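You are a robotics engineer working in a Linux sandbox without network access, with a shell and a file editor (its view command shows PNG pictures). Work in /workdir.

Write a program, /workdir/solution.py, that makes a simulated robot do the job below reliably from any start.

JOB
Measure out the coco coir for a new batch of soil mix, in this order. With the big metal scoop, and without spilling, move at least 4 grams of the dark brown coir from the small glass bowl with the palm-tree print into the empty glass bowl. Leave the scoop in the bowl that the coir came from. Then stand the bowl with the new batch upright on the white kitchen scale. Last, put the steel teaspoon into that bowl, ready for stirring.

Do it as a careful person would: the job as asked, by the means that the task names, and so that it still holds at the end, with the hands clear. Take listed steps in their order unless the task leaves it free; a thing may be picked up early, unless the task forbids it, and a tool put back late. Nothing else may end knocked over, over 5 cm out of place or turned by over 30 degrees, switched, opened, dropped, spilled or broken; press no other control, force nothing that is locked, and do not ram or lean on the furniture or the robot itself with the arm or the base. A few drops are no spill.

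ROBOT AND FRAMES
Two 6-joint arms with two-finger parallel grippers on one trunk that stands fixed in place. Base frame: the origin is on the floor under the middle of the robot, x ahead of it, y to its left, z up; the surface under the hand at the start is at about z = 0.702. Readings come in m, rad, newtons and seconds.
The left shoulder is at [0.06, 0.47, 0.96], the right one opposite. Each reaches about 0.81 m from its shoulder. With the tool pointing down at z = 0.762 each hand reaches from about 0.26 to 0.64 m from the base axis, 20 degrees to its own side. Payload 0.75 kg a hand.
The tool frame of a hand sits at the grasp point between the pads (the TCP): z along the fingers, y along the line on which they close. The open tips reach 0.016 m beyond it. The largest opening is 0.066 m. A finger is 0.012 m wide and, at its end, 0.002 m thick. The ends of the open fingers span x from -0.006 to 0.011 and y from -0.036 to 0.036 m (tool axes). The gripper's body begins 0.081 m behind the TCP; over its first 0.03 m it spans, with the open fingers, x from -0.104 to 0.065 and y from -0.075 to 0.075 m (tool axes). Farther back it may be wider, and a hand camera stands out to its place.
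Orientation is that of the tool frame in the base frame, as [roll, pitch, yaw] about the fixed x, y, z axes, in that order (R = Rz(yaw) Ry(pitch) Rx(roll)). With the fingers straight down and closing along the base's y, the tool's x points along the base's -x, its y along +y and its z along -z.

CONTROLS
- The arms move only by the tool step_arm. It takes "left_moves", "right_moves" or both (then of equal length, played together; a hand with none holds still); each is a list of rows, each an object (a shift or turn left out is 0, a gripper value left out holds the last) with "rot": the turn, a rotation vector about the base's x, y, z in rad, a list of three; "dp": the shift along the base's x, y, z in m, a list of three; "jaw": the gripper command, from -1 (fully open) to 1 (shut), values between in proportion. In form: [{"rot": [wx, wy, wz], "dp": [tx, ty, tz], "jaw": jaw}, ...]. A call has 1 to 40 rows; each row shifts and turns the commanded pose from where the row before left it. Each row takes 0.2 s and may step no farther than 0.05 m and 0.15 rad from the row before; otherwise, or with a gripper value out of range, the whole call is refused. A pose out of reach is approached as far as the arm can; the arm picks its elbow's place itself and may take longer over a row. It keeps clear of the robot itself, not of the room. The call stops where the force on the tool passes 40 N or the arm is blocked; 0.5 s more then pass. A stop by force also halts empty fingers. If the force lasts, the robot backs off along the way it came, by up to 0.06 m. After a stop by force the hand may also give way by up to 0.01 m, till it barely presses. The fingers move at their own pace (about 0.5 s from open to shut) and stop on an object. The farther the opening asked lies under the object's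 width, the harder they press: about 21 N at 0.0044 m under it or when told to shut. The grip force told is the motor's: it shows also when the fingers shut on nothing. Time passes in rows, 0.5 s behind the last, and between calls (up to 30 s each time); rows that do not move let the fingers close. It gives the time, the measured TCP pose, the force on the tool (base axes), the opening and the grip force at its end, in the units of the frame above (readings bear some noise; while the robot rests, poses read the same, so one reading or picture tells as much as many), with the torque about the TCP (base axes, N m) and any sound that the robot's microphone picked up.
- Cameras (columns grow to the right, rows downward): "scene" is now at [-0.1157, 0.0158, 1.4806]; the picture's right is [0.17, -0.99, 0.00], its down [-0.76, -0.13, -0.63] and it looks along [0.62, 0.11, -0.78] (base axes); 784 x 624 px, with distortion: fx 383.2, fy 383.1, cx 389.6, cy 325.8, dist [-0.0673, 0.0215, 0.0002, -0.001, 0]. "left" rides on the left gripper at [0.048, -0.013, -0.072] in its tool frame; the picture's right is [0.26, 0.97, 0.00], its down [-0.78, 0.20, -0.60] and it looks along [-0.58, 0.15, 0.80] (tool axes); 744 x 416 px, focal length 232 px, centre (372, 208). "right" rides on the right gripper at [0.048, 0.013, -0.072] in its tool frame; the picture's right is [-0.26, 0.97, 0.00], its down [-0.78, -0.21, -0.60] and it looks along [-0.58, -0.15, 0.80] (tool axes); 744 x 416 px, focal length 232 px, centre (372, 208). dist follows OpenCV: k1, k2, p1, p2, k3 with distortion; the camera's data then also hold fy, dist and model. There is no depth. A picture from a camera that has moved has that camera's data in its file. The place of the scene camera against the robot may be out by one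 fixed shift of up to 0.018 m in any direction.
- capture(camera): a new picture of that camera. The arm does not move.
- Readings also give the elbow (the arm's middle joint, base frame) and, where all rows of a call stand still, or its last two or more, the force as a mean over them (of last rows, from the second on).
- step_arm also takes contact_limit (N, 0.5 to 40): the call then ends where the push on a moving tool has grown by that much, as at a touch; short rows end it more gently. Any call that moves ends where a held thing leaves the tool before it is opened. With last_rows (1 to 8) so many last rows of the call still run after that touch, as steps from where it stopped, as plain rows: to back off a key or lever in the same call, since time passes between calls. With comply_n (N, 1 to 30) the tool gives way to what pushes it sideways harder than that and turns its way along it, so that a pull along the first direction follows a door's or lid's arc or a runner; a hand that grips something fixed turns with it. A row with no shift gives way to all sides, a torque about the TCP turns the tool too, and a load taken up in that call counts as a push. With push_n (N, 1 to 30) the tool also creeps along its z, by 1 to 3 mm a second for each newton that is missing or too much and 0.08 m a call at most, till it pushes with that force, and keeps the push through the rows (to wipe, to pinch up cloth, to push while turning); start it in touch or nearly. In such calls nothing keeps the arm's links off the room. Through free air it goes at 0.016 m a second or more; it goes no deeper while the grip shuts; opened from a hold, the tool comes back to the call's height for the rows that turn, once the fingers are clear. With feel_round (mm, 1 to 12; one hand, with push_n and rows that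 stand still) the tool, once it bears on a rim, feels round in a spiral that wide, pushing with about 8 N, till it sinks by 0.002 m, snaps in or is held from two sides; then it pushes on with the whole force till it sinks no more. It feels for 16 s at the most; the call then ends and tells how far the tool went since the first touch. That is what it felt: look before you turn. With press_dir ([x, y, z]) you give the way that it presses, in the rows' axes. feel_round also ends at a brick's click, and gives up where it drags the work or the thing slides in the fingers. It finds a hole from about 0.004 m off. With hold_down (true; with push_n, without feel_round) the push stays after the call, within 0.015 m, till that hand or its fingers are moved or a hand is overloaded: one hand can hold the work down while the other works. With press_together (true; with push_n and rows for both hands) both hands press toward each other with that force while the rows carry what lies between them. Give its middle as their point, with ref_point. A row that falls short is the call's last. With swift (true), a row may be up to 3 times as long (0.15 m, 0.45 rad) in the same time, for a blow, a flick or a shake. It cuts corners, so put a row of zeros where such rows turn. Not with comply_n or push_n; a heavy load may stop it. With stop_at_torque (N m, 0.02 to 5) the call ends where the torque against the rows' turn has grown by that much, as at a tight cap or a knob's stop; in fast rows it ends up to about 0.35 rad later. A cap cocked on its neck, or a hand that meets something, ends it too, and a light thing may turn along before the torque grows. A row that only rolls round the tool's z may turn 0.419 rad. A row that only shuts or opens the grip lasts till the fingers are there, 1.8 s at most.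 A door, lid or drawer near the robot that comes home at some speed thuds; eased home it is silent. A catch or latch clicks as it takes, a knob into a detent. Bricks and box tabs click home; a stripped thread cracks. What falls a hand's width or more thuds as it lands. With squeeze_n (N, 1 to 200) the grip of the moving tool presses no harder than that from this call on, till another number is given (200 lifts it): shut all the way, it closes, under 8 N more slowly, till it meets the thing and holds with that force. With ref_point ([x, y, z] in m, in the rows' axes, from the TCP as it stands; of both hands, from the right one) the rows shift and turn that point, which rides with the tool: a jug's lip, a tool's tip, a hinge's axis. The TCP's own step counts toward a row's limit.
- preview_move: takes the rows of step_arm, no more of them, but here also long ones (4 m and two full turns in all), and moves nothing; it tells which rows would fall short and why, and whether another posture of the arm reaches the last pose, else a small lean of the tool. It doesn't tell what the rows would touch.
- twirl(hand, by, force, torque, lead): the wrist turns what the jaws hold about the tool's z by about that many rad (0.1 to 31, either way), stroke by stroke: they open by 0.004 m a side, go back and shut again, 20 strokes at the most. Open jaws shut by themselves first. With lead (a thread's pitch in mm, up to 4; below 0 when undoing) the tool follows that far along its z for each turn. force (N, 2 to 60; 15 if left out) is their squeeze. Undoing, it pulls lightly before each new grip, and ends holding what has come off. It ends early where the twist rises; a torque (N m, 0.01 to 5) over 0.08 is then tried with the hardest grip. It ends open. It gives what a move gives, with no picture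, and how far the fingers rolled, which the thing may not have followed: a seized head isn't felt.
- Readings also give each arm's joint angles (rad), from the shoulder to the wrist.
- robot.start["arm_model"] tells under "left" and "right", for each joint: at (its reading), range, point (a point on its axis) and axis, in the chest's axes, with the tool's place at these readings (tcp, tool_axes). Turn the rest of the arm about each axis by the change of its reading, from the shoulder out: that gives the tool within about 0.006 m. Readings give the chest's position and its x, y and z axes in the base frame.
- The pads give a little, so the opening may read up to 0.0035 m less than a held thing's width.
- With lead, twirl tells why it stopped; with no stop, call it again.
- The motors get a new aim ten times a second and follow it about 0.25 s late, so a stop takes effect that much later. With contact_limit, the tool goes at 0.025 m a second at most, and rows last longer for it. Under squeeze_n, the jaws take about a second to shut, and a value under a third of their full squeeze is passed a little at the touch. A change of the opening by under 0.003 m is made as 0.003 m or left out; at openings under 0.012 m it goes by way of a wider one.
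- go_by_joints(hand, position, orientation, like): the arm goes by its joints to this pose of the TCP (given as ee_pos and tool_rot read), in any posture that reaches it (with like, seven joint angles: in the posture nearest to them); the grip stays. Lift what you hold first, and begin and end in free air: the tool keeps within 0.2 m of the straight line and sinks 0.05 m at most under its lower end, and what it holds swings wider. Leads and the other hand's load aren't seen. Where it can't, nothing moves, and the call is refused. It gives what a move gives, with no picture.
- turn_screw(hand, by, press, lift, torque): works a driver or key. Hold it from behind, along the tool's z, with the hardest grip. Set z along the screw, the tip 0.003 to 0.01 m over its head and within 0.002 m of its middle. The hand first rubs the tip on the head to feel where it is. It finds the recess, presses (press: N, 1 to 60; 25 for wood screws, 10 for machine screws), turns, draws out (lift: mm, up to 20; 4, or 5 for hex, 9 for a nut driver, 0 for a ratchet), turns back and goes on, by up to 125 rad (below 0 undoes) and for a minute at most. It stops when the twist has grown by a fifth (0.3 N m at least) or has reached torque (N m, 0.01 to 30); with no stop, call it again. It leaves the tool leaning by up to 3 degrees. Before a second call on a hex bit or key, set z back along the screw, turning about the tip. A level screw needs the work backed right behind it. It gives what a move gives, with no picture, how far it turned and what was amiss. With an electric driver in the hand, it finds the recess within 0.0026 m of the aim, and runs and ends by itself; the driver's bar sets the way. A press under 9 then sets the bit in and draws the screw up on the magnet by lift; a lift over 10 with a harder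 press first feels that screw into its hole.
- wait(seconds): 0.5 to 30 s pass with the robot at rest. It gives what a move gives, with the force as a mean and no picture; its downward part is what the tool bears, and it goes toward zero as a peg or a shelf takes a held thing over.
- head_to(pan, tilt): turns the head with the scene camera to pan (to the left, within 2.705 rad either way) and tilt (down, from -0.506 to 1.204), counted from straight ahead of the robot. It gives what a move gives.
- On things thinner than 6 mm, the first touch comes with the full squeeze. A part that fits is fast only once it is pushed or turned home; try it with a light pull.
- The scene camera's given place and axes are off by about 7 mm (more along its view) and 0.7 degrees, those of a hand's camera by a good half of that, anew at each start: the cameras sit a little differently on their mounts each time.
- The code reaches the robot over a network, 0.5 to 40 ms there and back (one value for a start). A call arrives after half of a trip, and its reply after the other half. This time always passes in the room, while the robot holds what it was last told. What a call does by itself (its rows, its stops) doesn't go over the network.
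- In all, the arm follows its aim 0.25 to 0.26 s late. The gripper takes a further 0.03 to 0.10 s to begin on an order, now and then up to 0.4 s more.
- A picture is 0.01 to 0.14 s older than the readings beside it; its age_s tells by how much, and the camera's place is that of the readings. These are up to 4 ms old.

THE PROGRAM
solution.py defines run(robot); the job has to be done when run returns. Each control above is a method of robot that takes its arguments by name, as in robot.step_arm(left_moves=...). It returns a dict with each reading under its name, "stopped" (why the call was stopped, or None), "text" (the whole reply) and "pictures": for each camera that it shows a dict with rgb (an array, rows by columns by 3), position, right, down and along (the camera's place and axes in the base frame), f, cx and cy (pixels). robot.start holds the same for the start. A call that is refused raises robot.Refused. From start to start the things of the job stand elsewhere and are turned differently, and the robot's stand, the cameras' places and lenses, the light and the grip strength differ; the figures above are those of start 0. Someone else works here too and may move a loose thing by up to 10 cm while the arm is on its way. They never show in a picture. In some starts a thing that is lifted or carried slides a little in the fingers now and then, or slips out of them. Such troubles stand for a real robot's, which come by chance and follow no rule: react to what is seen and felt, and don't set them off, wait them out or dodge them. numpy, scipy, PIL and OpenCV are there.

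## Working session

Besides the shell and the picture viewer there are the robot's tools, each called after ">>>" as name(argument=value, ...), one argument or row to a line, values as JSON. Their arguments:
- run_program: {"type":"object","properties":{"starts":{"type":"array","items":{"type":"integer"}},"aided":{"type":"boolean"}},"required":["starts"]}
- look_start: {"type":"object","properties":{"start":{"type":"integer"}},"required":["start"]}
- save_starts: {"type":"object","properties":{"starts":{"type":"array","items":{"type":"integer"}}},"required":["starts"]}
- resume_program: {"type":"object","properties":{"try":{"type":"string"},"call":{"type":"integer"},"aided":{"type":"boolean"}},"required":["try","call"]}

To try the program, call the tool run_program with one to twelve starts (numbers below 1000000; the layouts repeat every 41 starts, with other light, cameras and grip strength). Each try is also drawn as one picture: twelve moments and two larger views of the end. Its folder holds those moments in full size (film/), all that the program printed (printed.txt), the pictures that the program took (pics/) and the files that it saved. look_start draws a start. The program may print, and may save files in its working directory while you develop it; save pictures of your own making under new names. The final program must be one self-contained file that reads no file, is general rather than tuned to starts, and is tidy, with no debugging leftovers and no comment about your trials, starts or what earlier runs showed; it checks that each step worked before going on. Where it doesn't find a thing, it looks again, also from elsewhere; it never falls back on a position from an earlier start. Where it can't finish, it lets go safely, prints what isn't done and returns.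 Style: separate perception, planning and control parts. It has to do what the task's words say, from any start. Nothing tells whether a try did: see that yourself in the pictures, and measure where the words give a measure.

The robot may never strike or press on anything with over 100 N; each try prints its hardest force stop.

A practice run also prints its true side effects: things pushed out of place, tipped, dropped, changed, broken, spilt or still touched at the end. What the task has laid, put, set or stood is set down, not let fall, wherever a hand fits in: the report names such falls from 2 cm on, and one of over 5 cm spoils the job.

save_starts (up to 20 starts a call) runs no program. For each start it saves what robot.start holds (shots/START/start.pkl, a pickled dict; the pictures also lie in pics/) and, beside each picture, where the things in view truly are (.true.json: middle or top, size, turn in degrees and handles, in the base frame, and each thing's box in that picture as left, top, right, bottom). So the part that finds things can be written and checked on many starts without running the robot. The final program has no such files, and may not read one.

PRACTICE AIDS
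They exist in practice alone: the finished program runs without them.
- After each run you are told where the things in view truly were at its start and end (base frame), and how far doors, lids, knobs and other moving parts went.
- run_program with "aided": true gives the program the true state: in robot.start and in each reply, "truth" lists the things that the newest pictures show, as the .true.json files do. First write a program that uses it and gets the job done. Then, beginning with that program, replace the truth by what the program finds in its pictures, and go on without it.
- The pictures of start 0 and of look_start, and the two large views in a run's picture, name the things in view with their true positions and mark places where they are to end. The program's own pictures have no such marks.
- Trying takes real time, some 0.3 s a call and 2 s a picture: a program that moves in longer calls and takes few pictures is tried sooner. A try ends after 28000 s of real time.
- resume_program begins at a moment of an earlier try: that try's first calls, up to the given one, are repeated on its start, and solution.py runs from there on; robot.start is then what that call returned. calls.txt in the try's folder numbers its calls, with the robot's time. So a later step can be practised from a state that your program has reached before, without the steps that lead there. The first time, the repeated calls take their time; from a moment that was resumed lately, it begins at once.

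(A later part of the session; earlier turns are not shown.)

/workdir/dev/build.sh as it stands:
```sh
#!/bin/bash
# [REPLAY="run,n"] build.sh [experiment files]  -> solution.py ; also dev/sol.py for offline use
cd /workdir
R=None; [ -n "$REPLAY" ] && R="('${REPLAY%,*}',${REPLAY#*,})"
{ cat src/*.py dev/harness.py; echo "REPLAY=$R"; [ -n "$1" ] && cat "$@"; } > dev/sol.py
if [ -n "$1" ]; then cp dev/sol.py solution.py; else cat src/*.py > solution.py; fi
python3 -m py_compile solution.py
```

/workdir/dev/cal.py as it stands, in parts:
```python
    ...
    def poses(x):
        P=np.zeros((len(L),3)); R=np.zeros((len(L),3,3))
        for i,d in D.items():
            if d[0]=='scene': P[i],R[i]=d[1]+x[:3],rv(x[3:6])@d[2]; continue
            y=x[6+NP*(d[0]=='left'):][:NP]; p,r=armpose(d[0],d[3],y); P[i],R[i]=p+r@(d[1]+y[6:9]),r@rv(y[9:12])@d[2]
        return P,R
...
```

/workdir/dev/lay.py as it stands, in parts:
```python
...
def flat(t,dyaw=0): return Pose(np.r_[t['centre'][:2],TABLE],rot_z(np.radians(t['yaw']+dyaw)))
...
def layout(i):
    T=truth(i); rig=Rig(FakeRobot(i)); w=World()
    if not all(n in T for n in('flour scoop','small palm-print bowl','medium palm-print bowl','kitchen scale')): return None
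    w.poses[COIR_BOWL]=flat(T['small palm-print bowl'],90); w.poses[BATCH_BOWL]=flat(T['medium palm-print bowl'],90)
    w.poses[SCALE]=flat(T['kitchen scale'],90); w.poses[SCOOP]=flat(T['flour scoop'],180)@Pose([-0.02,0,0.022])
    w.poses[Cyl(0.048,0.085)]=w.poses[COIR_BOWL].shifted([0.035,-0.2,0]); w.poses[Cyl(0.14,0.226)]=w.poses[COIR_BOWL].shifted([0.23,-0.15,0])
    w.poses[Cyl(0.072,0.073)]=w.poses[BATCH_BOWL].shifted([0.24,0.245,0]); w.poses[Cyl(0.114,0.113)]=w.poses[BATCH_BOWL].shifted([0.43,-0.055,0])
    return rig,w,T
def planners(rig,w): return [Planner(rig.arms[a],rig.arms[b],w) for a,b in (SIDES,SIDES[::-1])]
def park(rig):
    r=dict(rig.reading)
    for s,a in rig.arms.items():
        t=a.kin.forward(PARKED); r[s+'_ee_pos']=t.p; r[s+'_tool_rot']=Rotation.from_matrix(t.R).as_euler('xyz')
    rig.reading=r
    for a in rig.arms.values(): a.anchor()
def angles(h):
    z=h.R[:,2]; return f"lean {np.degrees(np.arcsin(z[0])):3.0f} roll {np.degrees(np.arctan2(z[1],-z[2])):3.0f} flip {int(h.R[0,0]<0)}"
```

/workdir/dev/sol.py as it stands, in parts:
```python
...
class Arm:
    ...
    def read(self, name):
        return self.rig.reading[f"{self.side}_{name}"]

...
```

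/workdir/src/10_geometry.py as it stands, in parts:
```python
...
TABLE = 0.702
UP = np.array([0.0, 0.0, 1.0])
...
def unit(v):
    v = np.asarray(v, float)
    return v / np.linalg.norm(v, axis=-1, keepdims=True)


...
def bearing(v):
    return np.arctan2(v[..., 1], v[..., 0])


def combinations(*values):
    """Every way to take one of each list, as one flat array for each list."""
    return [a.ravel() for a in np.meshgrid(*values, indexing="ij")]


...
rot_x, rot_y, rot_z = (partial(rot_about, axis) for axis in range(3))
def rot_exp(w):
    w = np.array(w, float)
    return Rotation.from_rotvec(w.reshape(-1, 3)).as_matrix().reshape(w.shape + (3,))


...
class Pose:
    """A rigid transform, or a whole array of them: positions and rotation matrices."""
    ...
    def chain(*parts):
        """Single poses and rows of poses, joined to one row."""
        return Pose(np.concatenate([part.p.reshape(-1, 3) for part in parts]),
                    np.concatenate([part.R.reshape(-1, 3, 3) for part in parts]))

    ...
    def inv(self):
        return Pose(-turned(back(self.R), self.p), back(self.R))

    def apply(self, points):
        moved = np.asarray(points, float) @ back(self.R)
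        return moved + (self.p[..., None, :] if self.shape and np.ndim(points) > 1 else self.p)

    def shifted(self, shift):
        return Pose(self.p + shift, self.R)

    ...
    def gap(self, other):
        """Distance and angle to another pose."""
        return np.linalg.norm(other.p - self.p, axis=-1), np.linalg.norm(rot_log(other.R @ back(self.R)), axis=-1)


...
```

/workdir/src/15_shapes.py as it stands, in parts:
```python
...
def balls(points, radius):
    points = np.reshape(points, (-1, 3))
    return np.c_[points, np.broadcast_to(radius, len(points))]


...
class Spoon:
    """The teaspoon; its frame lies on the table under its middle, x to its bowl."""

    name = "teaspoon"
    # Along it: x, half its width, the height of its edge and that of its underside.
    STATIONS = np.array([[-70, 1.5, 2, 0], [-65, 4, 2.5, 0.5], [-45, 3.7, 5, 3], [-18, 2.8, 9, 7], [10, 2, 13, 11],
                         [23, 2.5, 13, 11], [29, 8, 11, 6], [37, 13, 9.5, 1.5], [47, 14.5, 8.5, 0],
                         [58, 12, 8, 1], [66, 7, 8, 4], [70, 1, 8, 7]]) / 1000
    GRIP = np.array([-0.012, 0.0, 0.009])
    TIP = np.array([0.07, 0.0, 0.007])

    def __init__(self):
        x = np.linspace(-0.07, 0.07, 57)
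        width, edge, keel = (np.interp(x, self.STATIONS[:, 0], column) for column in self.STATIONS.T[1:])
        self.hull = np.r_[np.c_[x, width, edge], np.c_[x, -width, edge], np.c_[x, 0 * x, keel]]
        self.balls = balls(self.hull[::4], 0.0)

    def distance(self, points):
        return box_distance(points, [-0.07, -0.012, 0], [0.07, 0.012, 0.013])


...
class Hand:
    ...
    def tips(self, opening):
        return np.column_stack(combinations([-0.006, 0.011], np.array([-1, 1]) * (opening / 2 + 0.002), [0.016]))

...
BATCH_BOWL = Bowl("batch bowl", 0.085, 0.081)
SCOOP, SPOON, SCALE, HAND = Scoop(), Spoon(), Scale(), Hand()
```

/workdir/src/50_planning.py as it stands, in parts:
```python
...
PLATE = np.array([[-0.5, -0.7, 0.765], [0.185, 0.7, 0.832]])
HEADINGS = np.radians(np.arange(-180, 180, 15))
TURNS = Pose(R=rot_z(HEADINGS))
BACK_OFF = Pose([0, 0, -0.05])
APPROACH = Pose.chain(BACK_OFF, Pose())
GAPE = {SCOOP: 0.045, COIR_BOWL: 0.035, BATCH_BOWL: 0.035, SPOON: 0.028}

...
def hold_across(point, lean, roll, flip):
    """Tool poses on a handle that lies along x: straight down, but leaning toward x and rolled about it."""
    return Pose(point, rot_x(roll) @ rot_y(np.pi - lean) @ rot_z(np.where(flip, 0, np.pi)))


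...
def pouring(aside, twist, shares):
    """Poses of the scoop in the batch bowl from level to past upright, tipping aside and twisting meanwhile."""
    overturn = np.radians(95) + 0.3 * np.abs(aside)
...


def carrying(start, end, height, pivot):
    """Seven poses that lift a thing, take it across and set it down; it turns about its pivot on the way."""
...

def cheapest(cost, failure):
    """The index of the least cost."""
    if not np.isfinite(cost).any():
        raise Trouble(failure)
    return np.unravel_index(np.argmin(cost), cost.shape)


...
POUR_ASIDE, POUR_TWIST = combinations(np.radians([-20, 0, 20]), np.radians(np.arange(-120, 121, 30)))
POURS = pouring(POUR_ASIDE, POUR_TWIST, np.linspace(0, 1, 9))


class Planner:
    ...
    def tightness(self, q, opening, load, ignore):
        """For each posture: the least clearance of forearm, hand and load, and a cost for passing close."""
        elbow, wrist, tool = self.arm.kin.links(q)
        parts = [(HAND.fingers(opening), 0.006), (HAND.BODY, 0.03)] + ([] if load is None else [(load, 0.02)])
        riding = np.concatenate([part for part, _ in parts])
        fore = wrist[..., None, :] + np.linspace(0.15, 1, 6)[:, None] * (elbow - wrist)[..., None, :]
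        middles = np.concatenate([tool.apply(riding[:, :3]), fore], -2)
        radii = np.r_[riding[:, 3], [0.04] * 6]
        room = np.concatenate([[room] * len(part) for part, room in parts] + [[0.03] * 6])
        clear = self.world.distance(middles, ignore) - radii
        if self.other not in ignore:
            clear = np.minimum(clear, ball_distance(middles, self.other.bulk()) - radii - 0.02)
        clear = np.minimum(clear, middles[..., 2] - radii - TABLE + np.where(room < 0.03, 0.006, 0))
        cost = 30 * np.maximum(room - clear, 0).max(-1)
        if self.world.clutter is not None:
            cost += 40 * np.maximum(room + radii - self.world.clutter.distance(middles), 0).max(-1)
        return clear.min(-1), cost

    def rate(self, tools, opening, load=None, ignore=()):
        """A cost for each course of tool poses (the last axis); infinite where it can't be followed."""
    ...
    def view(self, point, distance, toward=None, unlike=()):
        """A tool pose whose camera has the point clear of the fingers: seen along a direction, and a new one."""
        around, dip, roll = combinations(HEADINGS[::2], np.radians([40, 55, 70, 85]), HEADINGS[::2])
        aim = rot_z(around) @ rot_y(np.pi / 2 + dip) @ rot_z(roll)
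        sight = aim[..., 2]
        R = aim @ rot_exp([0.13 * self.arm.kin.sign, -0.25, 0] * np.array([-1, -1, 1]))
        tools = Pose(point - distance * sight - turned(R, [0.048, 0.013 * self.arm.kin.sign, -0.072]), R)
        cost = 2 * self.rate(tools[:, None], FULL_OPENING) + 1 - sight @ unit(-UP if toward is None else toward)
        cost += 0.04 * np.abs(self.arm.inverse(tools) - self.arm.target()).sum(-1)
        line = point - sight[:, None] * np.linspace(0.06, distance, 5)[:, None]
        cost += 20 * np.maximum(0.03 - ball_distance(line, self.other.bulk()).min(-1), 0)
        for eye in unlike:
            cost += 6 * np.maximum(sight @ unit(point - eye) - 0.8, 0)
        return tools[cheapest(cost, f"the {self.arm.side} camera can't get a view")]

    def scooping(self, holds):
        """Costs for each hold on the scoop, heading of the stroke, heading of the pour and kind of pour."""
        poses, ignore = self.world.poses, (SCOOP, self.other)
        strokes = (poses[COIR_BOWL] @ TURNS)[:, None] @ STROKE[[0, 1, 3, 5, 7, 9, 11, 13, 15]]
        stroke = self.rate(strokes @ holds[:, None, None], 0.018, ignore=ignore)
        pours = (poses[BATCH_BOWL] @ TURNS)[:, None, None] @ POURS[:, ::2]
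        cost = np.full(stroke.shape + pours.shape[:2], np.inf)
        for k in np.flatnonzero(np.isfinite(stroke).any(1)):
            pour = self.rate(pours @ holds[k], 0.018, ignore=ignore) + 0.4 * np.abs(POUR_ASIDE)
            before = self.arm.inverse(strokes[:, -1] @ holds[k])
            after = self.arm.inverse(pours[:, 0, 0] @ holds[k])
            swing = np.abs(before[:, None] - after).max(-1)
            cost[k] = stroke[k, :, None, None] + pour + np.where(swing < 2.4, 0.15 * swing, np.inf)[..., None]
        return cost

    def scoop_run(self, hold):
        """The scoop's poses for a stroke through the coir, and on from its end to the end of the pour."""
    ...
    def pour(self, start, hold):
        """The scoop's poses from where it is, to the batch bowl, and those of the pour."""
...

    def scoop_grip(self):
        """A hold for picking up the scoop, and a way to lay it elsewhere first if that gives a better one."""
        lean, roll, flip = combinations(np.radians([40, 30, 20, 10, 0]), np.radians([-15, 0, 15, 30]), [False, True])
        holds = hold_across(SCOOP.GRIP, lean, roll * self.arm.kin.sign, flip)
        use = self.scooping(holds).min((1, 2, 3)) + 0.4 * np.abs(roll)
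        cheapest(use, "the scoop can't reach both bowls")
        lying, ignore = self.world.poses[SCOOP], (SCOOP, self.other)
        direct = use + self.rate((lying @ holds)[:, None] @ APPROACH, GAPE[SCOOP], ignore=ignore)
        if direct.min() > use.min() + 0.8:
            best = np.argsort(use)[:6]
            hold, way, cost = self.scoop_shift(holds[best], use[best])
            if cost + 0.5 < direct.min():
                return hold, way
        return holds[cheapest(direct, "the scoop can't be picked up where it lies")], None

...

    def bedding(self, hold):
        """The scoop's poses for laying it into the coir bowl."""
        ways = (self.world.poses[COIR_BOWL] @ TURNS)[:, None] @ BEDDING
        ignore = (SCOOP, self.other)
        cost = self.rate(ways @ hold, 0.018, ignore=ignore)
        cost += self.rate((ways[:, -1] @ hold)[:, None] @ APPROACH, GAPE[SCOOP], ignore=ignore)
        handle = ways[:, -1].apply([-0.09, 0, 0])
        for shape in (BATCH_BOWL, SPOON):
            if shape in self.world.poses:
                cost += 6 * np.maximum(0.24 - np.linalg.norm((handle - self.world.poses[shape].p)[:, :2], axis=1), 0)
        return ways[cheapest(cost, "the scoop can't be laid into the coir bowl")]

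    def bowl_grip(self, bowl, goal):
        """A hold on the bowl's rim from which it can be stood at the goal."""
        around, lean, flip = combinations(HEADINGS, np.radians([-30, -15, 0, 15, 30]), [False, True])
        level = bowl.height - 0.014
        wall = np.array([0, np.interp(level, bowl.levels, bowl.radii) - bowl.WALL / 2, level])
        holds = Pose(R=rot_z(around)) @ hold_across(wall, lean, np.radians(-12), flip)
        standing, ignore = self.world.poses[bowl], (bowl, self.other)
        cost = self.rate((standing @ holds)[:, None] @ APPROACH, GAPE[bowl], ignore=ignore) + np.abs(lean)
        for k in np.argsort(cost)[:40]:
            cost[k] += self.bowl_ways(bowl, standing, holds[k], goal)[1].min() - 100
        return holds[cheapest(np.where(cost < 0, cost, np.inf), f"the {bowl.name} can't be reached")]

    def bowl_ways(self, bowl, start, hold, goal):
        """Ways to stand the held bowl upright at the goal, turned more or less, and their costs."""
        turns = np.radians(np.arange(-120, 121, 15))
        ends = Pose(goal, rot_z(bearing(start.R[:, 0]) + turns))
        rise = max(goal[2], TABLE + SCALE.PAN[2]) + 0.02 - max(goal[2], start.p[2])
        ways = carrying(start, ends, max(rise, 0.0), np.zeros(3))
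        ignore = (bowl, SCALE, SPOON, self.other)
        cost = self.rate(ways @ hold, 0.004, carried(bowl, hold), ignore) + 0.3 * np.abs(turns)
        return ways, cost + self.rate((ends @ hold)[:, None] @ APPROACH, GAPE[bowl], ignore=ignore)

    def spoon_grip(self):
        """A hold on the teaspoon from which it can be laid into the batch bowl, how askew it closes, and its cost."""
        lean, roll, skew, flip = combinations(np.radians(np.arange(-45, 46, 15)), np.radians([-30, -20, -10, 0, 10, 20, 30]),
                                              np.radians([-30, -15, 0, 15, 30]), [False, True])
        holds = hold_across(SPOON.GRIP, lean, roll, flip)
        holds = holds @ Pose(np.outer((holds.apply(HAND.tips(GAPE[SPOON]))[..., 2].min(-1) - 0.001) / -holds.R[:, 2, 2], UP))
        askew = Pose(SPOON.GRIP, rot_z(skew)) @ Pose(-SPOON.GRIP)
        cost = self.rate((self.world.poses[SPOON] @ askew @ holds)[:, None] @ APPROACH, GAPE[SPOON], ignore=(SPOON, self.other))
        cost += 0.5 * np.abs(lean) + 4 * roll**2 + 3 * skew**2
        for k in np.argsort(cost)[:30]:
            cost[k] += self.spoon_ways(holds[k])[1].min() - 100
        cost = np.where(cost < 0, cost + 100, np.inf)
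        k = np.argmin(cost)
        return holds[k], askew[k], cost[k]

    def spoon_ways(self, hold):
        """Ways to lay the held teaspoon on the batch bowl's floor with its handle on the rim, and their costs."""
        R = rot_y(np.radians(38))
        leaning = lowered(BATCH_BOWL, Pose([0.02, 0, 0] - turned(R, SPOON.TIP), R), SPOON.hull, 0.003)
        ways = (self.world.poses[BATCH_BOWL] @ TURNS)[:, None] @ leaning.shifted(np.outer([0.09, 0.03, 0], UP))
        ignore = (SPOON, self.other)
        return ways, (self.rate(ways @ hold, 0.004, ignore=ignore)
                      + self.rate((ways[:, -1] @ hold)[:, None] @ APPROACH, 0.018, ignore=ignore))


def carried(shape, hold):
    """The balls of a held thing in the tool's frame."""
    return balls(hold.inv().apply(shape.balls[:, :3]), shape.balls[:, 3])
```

```bash
cd /workdir; python3 - <<'E'
s=open('src/50_planning.py').read()
a=s.index('    def scoop_grip(self):'); b=s.index('    def bedding(self, hold):')
s=s[:a]+'''    def scoop_use(self, holds):
        """What the later work costs with each hold on the scoop."""
        cost = np.full(holds.shape, np.inf)
        upright = (holds.R[:, 0, 2] > -0.01) & (np.abs(holds.R[:, 1, 2]) < 0.55)
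        cost[upright] = self.scooping(holds[upright]).min((1, 2, 3))
        return cost

'''+s[b:]
a=s.index('    def spoon_grip(self):'); b=s.index('    def spoon_ways(self, hold):')
s=s[:a]+'''    def spoon_use(self, holds):
        """What laying the teaspoon into the batch bowl costs with each hold."""
        return np.array([self.spoon_ways(holds[k])[1].min() for k in range(holds.shape[0])])

'''+s[b:]
a=s.index('    def scooping(self, holds):')
s=s[:a]+'''    def reaching(self, shape, poses, holds):
        """The cost of closing in on the thing, or of drawing back from it, at these poses with these holds."""
        return self.rate((poses @ holds)[..., None] @ APPROACH, GAPE[shape] * 0.8, ignore=(shape, self.other))

    def pick(self, shape, use_of):
        """How to pick up a utensil: a hold, the turn that the closing fingers give the thing, and a way.

        The way is None if the hold serves for the later work, whose cost use_of tells.
        Otherwise it lays the thing where a better hold can be had.
        """
        holds, awkward, skews = HOLDS[shape]
        askew = Pose(shape.GRIP, rot_z(skews)) @ Pose(-shape.GRIP)
        reach = self.reaching(shape, self.world.poses[shape] @ askew, holds[:, None]) + 2 * skews**2
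        askew, reach = askew[reach.argmin(1)], reach.min(1) + awkward
        use = use_of(holds) + awkward
        cheapest(use, f"the {shape.name} can't be brought where it is needed")
        direct = reach + use
        if direct.min() > use.min() + 1.2:
            first, later = np.argsort(reach)[:8], np.argsort(use)[:8]
            lying = self.world.poses[shape] @ askew[first]
            ways, cost = self.shifts(shape, lying, holds[first], holds[later], use[later])
            cost += 0.5 * reach[first, None, None]
            if cost.min(initial=np.inf) + 0.7 < direct.min():
                k, place, height = cheapest(cost, "")
                return holds[first[k]], askew[first[k]], ways[k, place, height]
        k, = cheapest(direct, f"the {shape.name} can't be picked up where it lies")
        return holds[k], askew[k], None

    def shifts(self, shape, lying, holds, later_holds, use):
        """For each hold, ways to free places on the table, at several heights, and what each costs in all."""
        here, ignore = self.world.poses[shape], (shape, self.other)
        x, y, yaw = combinations(np.arange(-0.2, 0.13, 0.04), np.arange(-0.2, 0.21, 0.04), HEADINGS)
        places = Pose(np.c_[here.p[0] + x, here.p[1] + y, np.full(len(x), TABLE)], rot_z(yaw)) @ shape.LYING
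        points = places.apply(shape.balls[::2, :3])
        free = (self.world.distance(points, ignore).min(-1) > 0.025) & (points[..., 0].min(-1) > PLATE[1, 0] + 0.03)
        if self.world.clutter is not None:
            free &= self.world.clutter.distance(points).min(-1) > 0.02
        places = places[free]
        distance, angle = here.gap(places)
        later = (self.reaching(shape, places[:, None], later_holds) + use).min(-1) + 1.5 * distance + 0.1 * angle
        best = np.argsort(later + 0.3 * self.reaching(shape, places[:, None], holds).min(-1))[:60]
        heights = np.array([0.012, 0.04, 0.1])
        ways = carrying(lying[:, None, None], places[best][:, None], heights, shape.GRIP)
        cost = np.stack([self.rate(ways[k] @ holds[k], 0.018, carried(shape, holds[k]), ignore) for k in range(8)])
        cost += self.reaching(shape, places[best], holds[:, None])[..., None]
        return ways, 0.3 * cost + later[best, None] + 3 * heights

'''+s[a:]
s=s.replace('''def cheapest(cost, failure):''','''def carried(shape, hold):
    """The balls of a held thing in the tool's frame."""
    return balls(hold.inv().apply(shape.balls[:, :3]), shape.balls[:, 3])


def scoop_holds():
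    """Holds on the scoop's handle, how awkward each is, and how far askew the fingers may close."""
    lean, roll, flip = combinations(np.radians([-55, -45, -30, -15, 0, 10, 20, 30, 40]),
                                    np.radians(np.arange(-45, 46, 15)), [False, True])
    return hold_across(SCOOP.GRIP, lean, roll, flip), 0.4 * np.abs(roll) + 0.5 * np.maximum(-lean, 0), np.zeros(1)


def spoon_holds():
    """The same for the teaspoon, with the tips of the shut fingers just over the table."""
    lean, roll, flip = combinations(np.radians([-50, -40, -30, -15, 0, 15, 30, 40, 50]),
                                    np.radians([-20, -10, 0, 10, 20]), [False, True])
    holds = hold_across(SPOON.GRIP, lean, roll, flip)
    sink = (holds.apply(HAND.tips(0.006))[..., 2].min(-1) - 0.001) / -holds.R[:, 2, 2]
    return holds @ Pose(np.outer(sink, UP)), 0.8 * lean**2 + 5 * roll**2, np.radians(np.arange(-60, 61, 15))


def cheapest(cost, failure):''')
s=s[:s.rindex('\n\ndef carried(shape, hold):')]
s=s.replace('''POURS = pouring(POUR_ASIDE, POUR_TWIST, np.linspace(0, 1, 9))
''','''POURS = pouring(POUR_ASIDE, POUR_TWIST, np.linspace(0, 1, 9))
HOLDS = {SCOOP: scoop_holds(), SPOON: spoon_holds()}
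''')
s=s.replace("SPOON: 0.028}","SPOON: 0.045}")
s=s.replace("R = aim @ rot_exp([0.13 * self.arm.kin.sign, -0.25, 0] * np.array([-1, -1, 1]))","R = aim @ rot_exp([-0.07 * self.arm.kin.sign, 0.25, 0])")
s=s.replace('''        cost += self.rate((ways[:, -1] @ hold)[:, None] @ APPROACH, GAPE[SCOOP], ignore=ignore)
        handle''','''        cost += self.reaching(SCOOP, ways[:, -1], hold)
        handle''')
s=s.replace('''        standing, ignore = self.world.poses[bowl], (bowl, self.other)
        cost = self.rate((standing @ holds)[:, None] @ APPROACH, GAPE[bowl], ignore=ignore) + np.abs(lean)
        for k in np.argsort(cost)[:40]:
            cost[k] += self.bowl_ways(bowl, standing, holds[k], goal)[1].min() - 100
        return holds[cheapest(np.where(cost < 0, cost, np.inf), f"the {bowl.name} can't be reached")]
''','''        standing = self.world.poses[bowl]
        cost = self.reaching(bowl, standing, holds) + np.abs(lean)
        best = np.argsort(cost)[:40]
        cost = cost[best] + [self.bowl_ways(bowl, standing, holds[k], goal)[1].min() for k in best]
        return holds[best[cheapest(cost, f"the {bowl.name} can't be reached")]]
''')
s=s.replace("        return ways, cost + self.rate((ends @ hold)[:, None] @ APPROACH, GAPE[bowl], ignore=ignore)\n","        return ways, cost + self.reaching(bowl, ends, hold)\n")
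s=s.replace("(room < 0.03, 0.006, 0))","(room < 0.03, 0.008, 0))")
open('src/50_planning.py','w').write(s)
s=open('src/15_shapes.py').read()
s=s.replace('''    GRIP = np.array([-0.012, 0.0, 0.009])
''','''    GRIP = np.array([-0.01, 0.0, 0.009])
    LYING = Pose()
''')
open('src/15_shapes.py','w').write(s)
E
cat > dev/t1.py <<'E'
from lay import *
import time
for i in (map(int,sys.argv[1:]) if sys.argv[1:] else range(41)):
    rig,w,T=layout(i); park(rig); R,L=planners(rig,w); t0=time.time(); msg=f"{i:2d} {w.poses[SCOOP].p[:2]}{np.degrees(bearing(w.poses[SCOOP].R[:,0])):4.0f}"
    if 'teaspoon' in T: w.poses[SPOON]=flat(T['teaspoon'])
    def pick(pl,shape,use):
        global msg
        for n in range(3):
            hold,sk,way=pl.pick(shape,use)
            msg+=' |'+angles(hold).replace('lean','').replace('roll','').replace('flip','')+(f" sk{np.degrees(bearing(sk.R[:,0])):3.0f}" if shape is SPOON else '')
            if way is None: return hold
            msg+=f" -> {way[-1].p[:2]}{np.degrees(bearing(way[-1].R[:,0])):4.0f} h{way[1].p[2]-way[0].p[2]:.2f}"; w.poses[shape]=way[-1]
    try:
        hold=pick(R,SCOOP,R.scoop_use)
        st,po=R.scoop_run(hold); msg+=f" st{np.degrees(bearing(st[0].R[:,0])):4.0f} po{np.degrees(bearing(po[0].R[:,0])):4.0f}"
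        R.pour(st[-1],hold)
        w.poses[SCOOP]=R.bedding(hold)[-1]; msg+=f" bed{np.degrees(bearing(w.poses[SCOOP].R[:,0])):4.0f}"
        goal=w.poses[SCALE].apply(SCALE.PAN); h=L.bowl_grip(BATCH_BOWL,goal); ways,c=L.bowl_ways(BATCH_BOWL,w.poses[BATCH_BOWL],h,goal); k=c.argmin()
        w.poses[BATCH_BOWL]=ways[k,-1]
        msg+=f" || spoon {w.poses[SPOON].p[:2]}"; pick(L,SPOON,L.spoon_use)
    except Trouble as e: msg+=' TROUBLE '+str(e)
    print(msg,f'{time.time()-t0:.0f}s')
E
dev/build.sh; cd dev;  export OMP_NUM_THREADS=1 OPENBLAS_NUM_THREADS=1; python3 t1.py
```

```text
 0 [ 0.246 -0.152] -38 | -45  -15  0 -> [ 0.326 -0.192] -90 h0.01 |  10   15  0 st -30 po  15 bed   0 || spoon [0.554 0.096] |  15  -10  0 sk  0 2s
 1 [ 0.31  -0.331]  51 |   0   15  0 st -45 po -15 bed-180 || spoon [ 0.554 -0.057] TROUBLE the teaspoon can't be picked up where it lies 2s
 2 [ 0.276 -0.327]  96 |  10   15  0 st -36 po -17 bed-156 || spoon [0.53 0.1 ] |  15  -10  0 sk 15 2s
 3 [ 0.319 -0.244]  56 |  10   15  0 st -45 po -15 bed -15 || spoon [0.606 0.088] | -30  -10  0 sk  0 -> [0.406 0.048]  15 h0.04 |  15    0  0 sk  0 2s
 4 [ 0.264 -0.156] -93 |  20  -15  1 st  90 po 118 bed  60 || spoon [0.588 0.11 ] | -15   20  0 sk  0 -> [ 0.388 -0.01 ]-120 h0.01 |  15   10  0 sk  0 2s
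 5 [ 0.224 -0.227]  56 | -30   30  1 -> [ 0.344 -0.267] -60 h0.01 |  10    0  0 st -30 po -15 bed  75 || spoon [0.578 0.045] |  30  -10  1 sk-15 3s
 6 [ 0.317 -0.141] -84 |   0   15  0 st -45 po -15 bed -30 || spoon [0.531 0.095] |  15    0  0 sk-15 1s
 7 [ 0.325 -0.178]-147 |   0   15  0 st -45 po -15 bed -30 || spoon [0.61 0.09] | -30   10  0 sk-15 -> [0.41 0.05]-165 h0.04 |  15    0  0 sk  0 3s
 8 [ 0.273 -0.311]  99 |  30    0  0 st  75 po 105 bed  75 || spoon [0.493 0.012] |  30    0  1 sk  0 1s
 9 [ 0.248 -0.116] -88 |  20  -15  1 st  90 po 120 bed  90 || spoon [0.603 0.103] |  30    0  1 sk  0 2s
10 [ 0.271 -0.42 ]  94 |  30   15  1 st  60 po  90 bed  30 || spoon [ 0.497 -0.021] |  30    0  1 sk  0 2s
11 [ 0.285 -0.363] -67 |  10  -15  0 st  90 po 135 bed  90 || spoon [0.48 0.05] |  15  -10  0 sk 15 2s
12 [ 0.239 -0.117] -18 | -45  -15  0 -> [ 0.319 -0.197]-105 h0.01 |  10   15  0 st -30 po  15 bed   0 || spoon [0.557 0.107] |  15  -10  0 sk-30 3s
13 [ 0.31 -0.2 ] -90 |   0    0  0 st -79 po -15 bed  86 || spoon [0.542 0.059] |  30    0  1 sk 15 1s
14 [ 0.241 -0.346] -47 | -30  -30  1 -> [ 0.281 -0.386]-105 h0.01 |  30    0  0 st  75 po 105 bed  75 || spoon [ 0.552 -0.054] TROUBLE the teaspoon can't be picked up where it lies 3s
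15 [ 0.279 -0.189] 105 |  20   30  1 st -30 po  15 bed -15 || spoon [0.638 0.153] | -30  -10  0 sk 15 -> [0.438 0.153]  15 h0.01 |  15    0  0 sk  0 2s
16 [ 0.231 -0.212]  20 | -30   45  1 -> [ 0.351 -0.252] -60 h0.01 |  10    0  0 st -30 po -15 bed  75 || spoon [0.579 0.058] |  30   10  1 sk 15 3s
17 [ 0.298 -0.18 ] -99 |  10    0  0 st -36 po   0 bed  84 || spoon [0.606 0.16 ] | -30   10  0 sk  0 -> [0.566 0.36 ]-120 h0.10 |  15   10  0 sk  0 2s
18 [ 0.264 -0.149]-163 |   0   15  0 st -45 po  15 bed -30 || spoon [0.583 0.159] |  15  -10  0 sk  0 1s
19 [ 0.251 -0.218]-135 |  10    0  0 st -30 po -15 bed  75 || spoon [0.566 0.044] | -30  -10  0 sk  0 -> [0.366 0.004]  15 h0.01 |  15    0  0 sk  0 2s
20 [ 0.267 -0.267]  44 | -15   30  1 -> [ 0.307 -0.347] 120 h0.01 |  20    0  1 st -33 po   0 bed  72 || spoon [0.53 0.15] |  15  -10  0 sk 15 3s
21 [ 0.27  -0.158] 176 |  10   15  1 st -30 po  30 bed   0 || spoon [0.581 0.134] |  15  -10  0 sk  0 1s
22 [ 0.313 -0.156]-102 |  10    0  0 -> [ 0.313 -0.236]-135 h0.01 |  20   30  1 st -30 po  15 bed -15 || spoon [0.622 0.16 ] |  30  -10  1 sk-30 3s
23 [ 0.268 -0.162]-113 |   0  -15  1 -> [ 0.308 -0.202]-105 h0.01 |  10   15  0 st -30 po  15 bed   0 || spoon [0.543 0.098] |  30    0  1 sk-15 2s
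24 [ 0.264 -0.144]-103 |  10    0  0 st -45 po  46 bed  90 || spoon [0.555 0.108] |  15    0  0 sk 15 1s
25 [ 0.309 -0.351] 101 |  30    0  0 st  75 po 120 bed  75 || spoon [ 0.537 -0.013] | -40    0  0 sk  0 -> [ 0.377 -0.013]-165 h0.01 |  15   10  0 sk  0 3s
26 [ 0.238 -0.295]  86 |  20   30  1 st  21 po  45 bed  21 || spoon [ 0.568 -0.024] TROUBLE the teaspoon can't be picked up where it lies 2s
27 [ 0.31  -0.271]  66 |  20   15  1 st -30 po -15 bed   0 || spoon [0.582 0.085] | -30   10  0 sk  0 -> [0.382 0.005]-150 h0.01 |  15   10  0 sk 15 2s
28 [ 0.231 -0.252] -18 | -45  -15  0 -> [ 0.311 -0.292] -90 h0.01 |  10    0  0 st -30 po -15 bed  75 || spoon [0.582 0.063] | -30   20  0 sk-15 -> [ 0.382 -0.017]-150 h0.01 |  15   10  0 sk  0 4s
29 [ 0.261 -0.165] -81 |  10  -15  0 st  90 po 120 bed  90 || spoon [ 0.58  -0.019] TROUBLE the teaspoon can't be picked up where it lies 2s
30 [ 0.26  -0.118] -55 | -30  -30  1 -> [ 0.34  -0.238]-120 h0.01 |  10   30  0 st -12 po  15 bed -12 || spoon [0.636 0.205] |  30    0  1 sk  0 2s
31 [ 0.282 -0.234]  32 | -15   15  1 -> [ 0.282 -0.234]  90 h0.01 |  20   15  1 st -30 po -15 bed   0 || spoon [0.518 0.231] |  15  -10  0 sk  0 4s
32 [ 0.234 -0.17 ] -19 | -45  -15  0 -> [ 0.314 -0.17 ]-105 h0.01 |  10   15  0 st -30 po  15 bed   0 || spoon [0.545 0.161] | -15   10  0 sk  0 -> [0.385 0.081]-135 h0.01 |  15    0  0 sk  0 4s
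33 [ 0.235 -0.195]  33 | -30   30  1 -> [ 0.275 -0.275]  90 h0.01 |  10   15  0 st -30 po -15 bed   0 || spoon [0.48 0.15] |  15  -10  0 sk  0 4s
34 [ 0.228 -0.121] -38 | -45  -15  0 -> [ 0.308 -0.161]-105 h0.01 |  10   15  0 st -30 po  15 bed   0 || spoon [0.582 0.116] |  30    0  1 sk 15 2s
35 [ 0.28  -0.206]-110 |  20  -15  1 st  90 po 105 bed  90 || spoon [0.596 0.162] | -30   10  0 sk-15 -> [0.396 0.082]-135 h0.01 |  15    0  0 sk  0 2s
36 [ 0.274 -0.262]   9 | -30    0  1 -> [ 0.314 -0.262]  90 h0.01 |  20   15  1 st -30 po -15 bed   0 || spoon [0.53 0.15] |  15  -10  0 sk 15 4s
37 [ 0.255 -0.28 ] 126 |  20    0  1 st -29 po  30 bed  76 || spoon [0.54  0.049] |  30    0  1 sk  0 1s
38 [ 0.269 -0.241] -57 | -30  -15  1 -> [ 0.309 -0.281] -90 h0.01 |  10    0  0 st -30 po -15 bed  75 || spoon [0.597 0.036] | -40  -20  0 sk  0 -> [0.477 0.036]  45 h0.01 |  15  -10  0 sk-15 4s
39 [ 0.241 -0.193]   0 | -45  -15  0 -> [ 0.321 -0.313] -90 h0.01 |  10    0  0 st -30 po -15 bed  75 || spoon [0.568 0.065] | -15   20  0 sk-15 -> [ 0.368 -0.015]-120 h0.01 |  15    0  0 sk  0 4s
40 [ 0.221 -0.274]  58 | -15   45  0 -> [ 0.301 -0.474]  75 h0.01 |  30   15  1 st  60 po  75 bed  30 || spoon [0.54  0.096] | -30    0  0 sk  0 -> [0.38  0.016]-165 h0.01 |  15   10  0 sk  0 4s
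```

```bash
cd /workdir; python3 - <<'E'
s=open('src/50_planning.py').read()
s=s.replace('''BACK_OFF = Pose([0, 0, -0.05])
APPROACH = Pose.chain(BACK_OFF, Pose())
''','')
s=s.replace('''def carried(shape, hold):''','''def short_of(shape, tools, distance):
    """The tool's poses that far before closing in on the thing: along the fingers, but from above for the teaspoon."""
    return tools.shifted(distance * unit(-tools.R[..., 2] + (10 * UP if shape is SPOON else 0)))


def carried(shape, hold):''')
s=s.replace('''        return self.rate((poses @ holds)[..., None] @ APPROACH, GAPE[shape] * 0.8, ignore=(shape, self.other))
''','''        tools = short_of(shape, (poses @ holds)[..., None], np.array([[HOVER], [0.0]]))
        return self.rate(tools, GAPE[shape] * 0.8, ignore=(shape, self.other))
''')
s=s.replace("GAPE = {","HOVER = 0.05\nGAPE = {")
s=s.replace('''        return ways, (self.rate(ways @ hold, 0.004, ignore=ignore)
                      + self.rate((ways[:, -1] @ hold)[:, None] @ APPROACH, 0.018, ignore=ignore))''','''        return ways, self.rate(ways @ hold, 0.02, ignore=ignore)''')
s=s.replace("[-50, -40, -30, -15, 0, 15, 30, 40, 50]","[-50, -43, -36, -27, -15, 0, 15, 27, 36, 43, 50]").replace("np.radians(np.arange(-60, 61, 15))","np.radians(np.arange(-60, 61, 12))")
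open('src/50_planning.py','w').write(s)
E
dev/build.sh; cd dev;  export OMP_NUM_THREADS=1 OPENBLAS_NUM_THREADS=1; python3 t1.py 1 14 26 29 38 25 3| cut -d'|' -f3-
```

```text
| spoon [ 0.554 -0.057] TROUBLE the teaspoon can't be picked up where it lies 1s
  30    0  0 st  75 po 105 bed  75 || spoon [ 0.552 -0.054] TROUBLE the teaspoon can't be picked up where it lies 3s
| spoon [ 0.568 -0.024] |  43   20  1 sk 48 -> [0.528 0.176] -90 h0.10 |  27    0  1 sk  0 2s
| spoon [ 0.58  -0.019] |  43   20  1 sk 60 -> [ 0.38  -0.059] -60 h0.10 |  27    0  1 sk  0 2s
  10    0  0 st -30 po -15 bed  75 || spoon [0.597 0.036] | -36  -20  0 sk 12 -> [0.477 0.036]  45 h0.01 |  15  -10  0 sk-12 4s
| spoon [ 0.537 -0.013] | -36  -10  0 sk-12 -> [ 0.377 -0.013]  30 h0.01 |  15  -10  0 sk-12 2s
| spoon [0.606 0.088] | -27  -10  0 sk  0 -> [0.406 0.048]  15 h0.04 |  15    0  0 sk-12 2s
```

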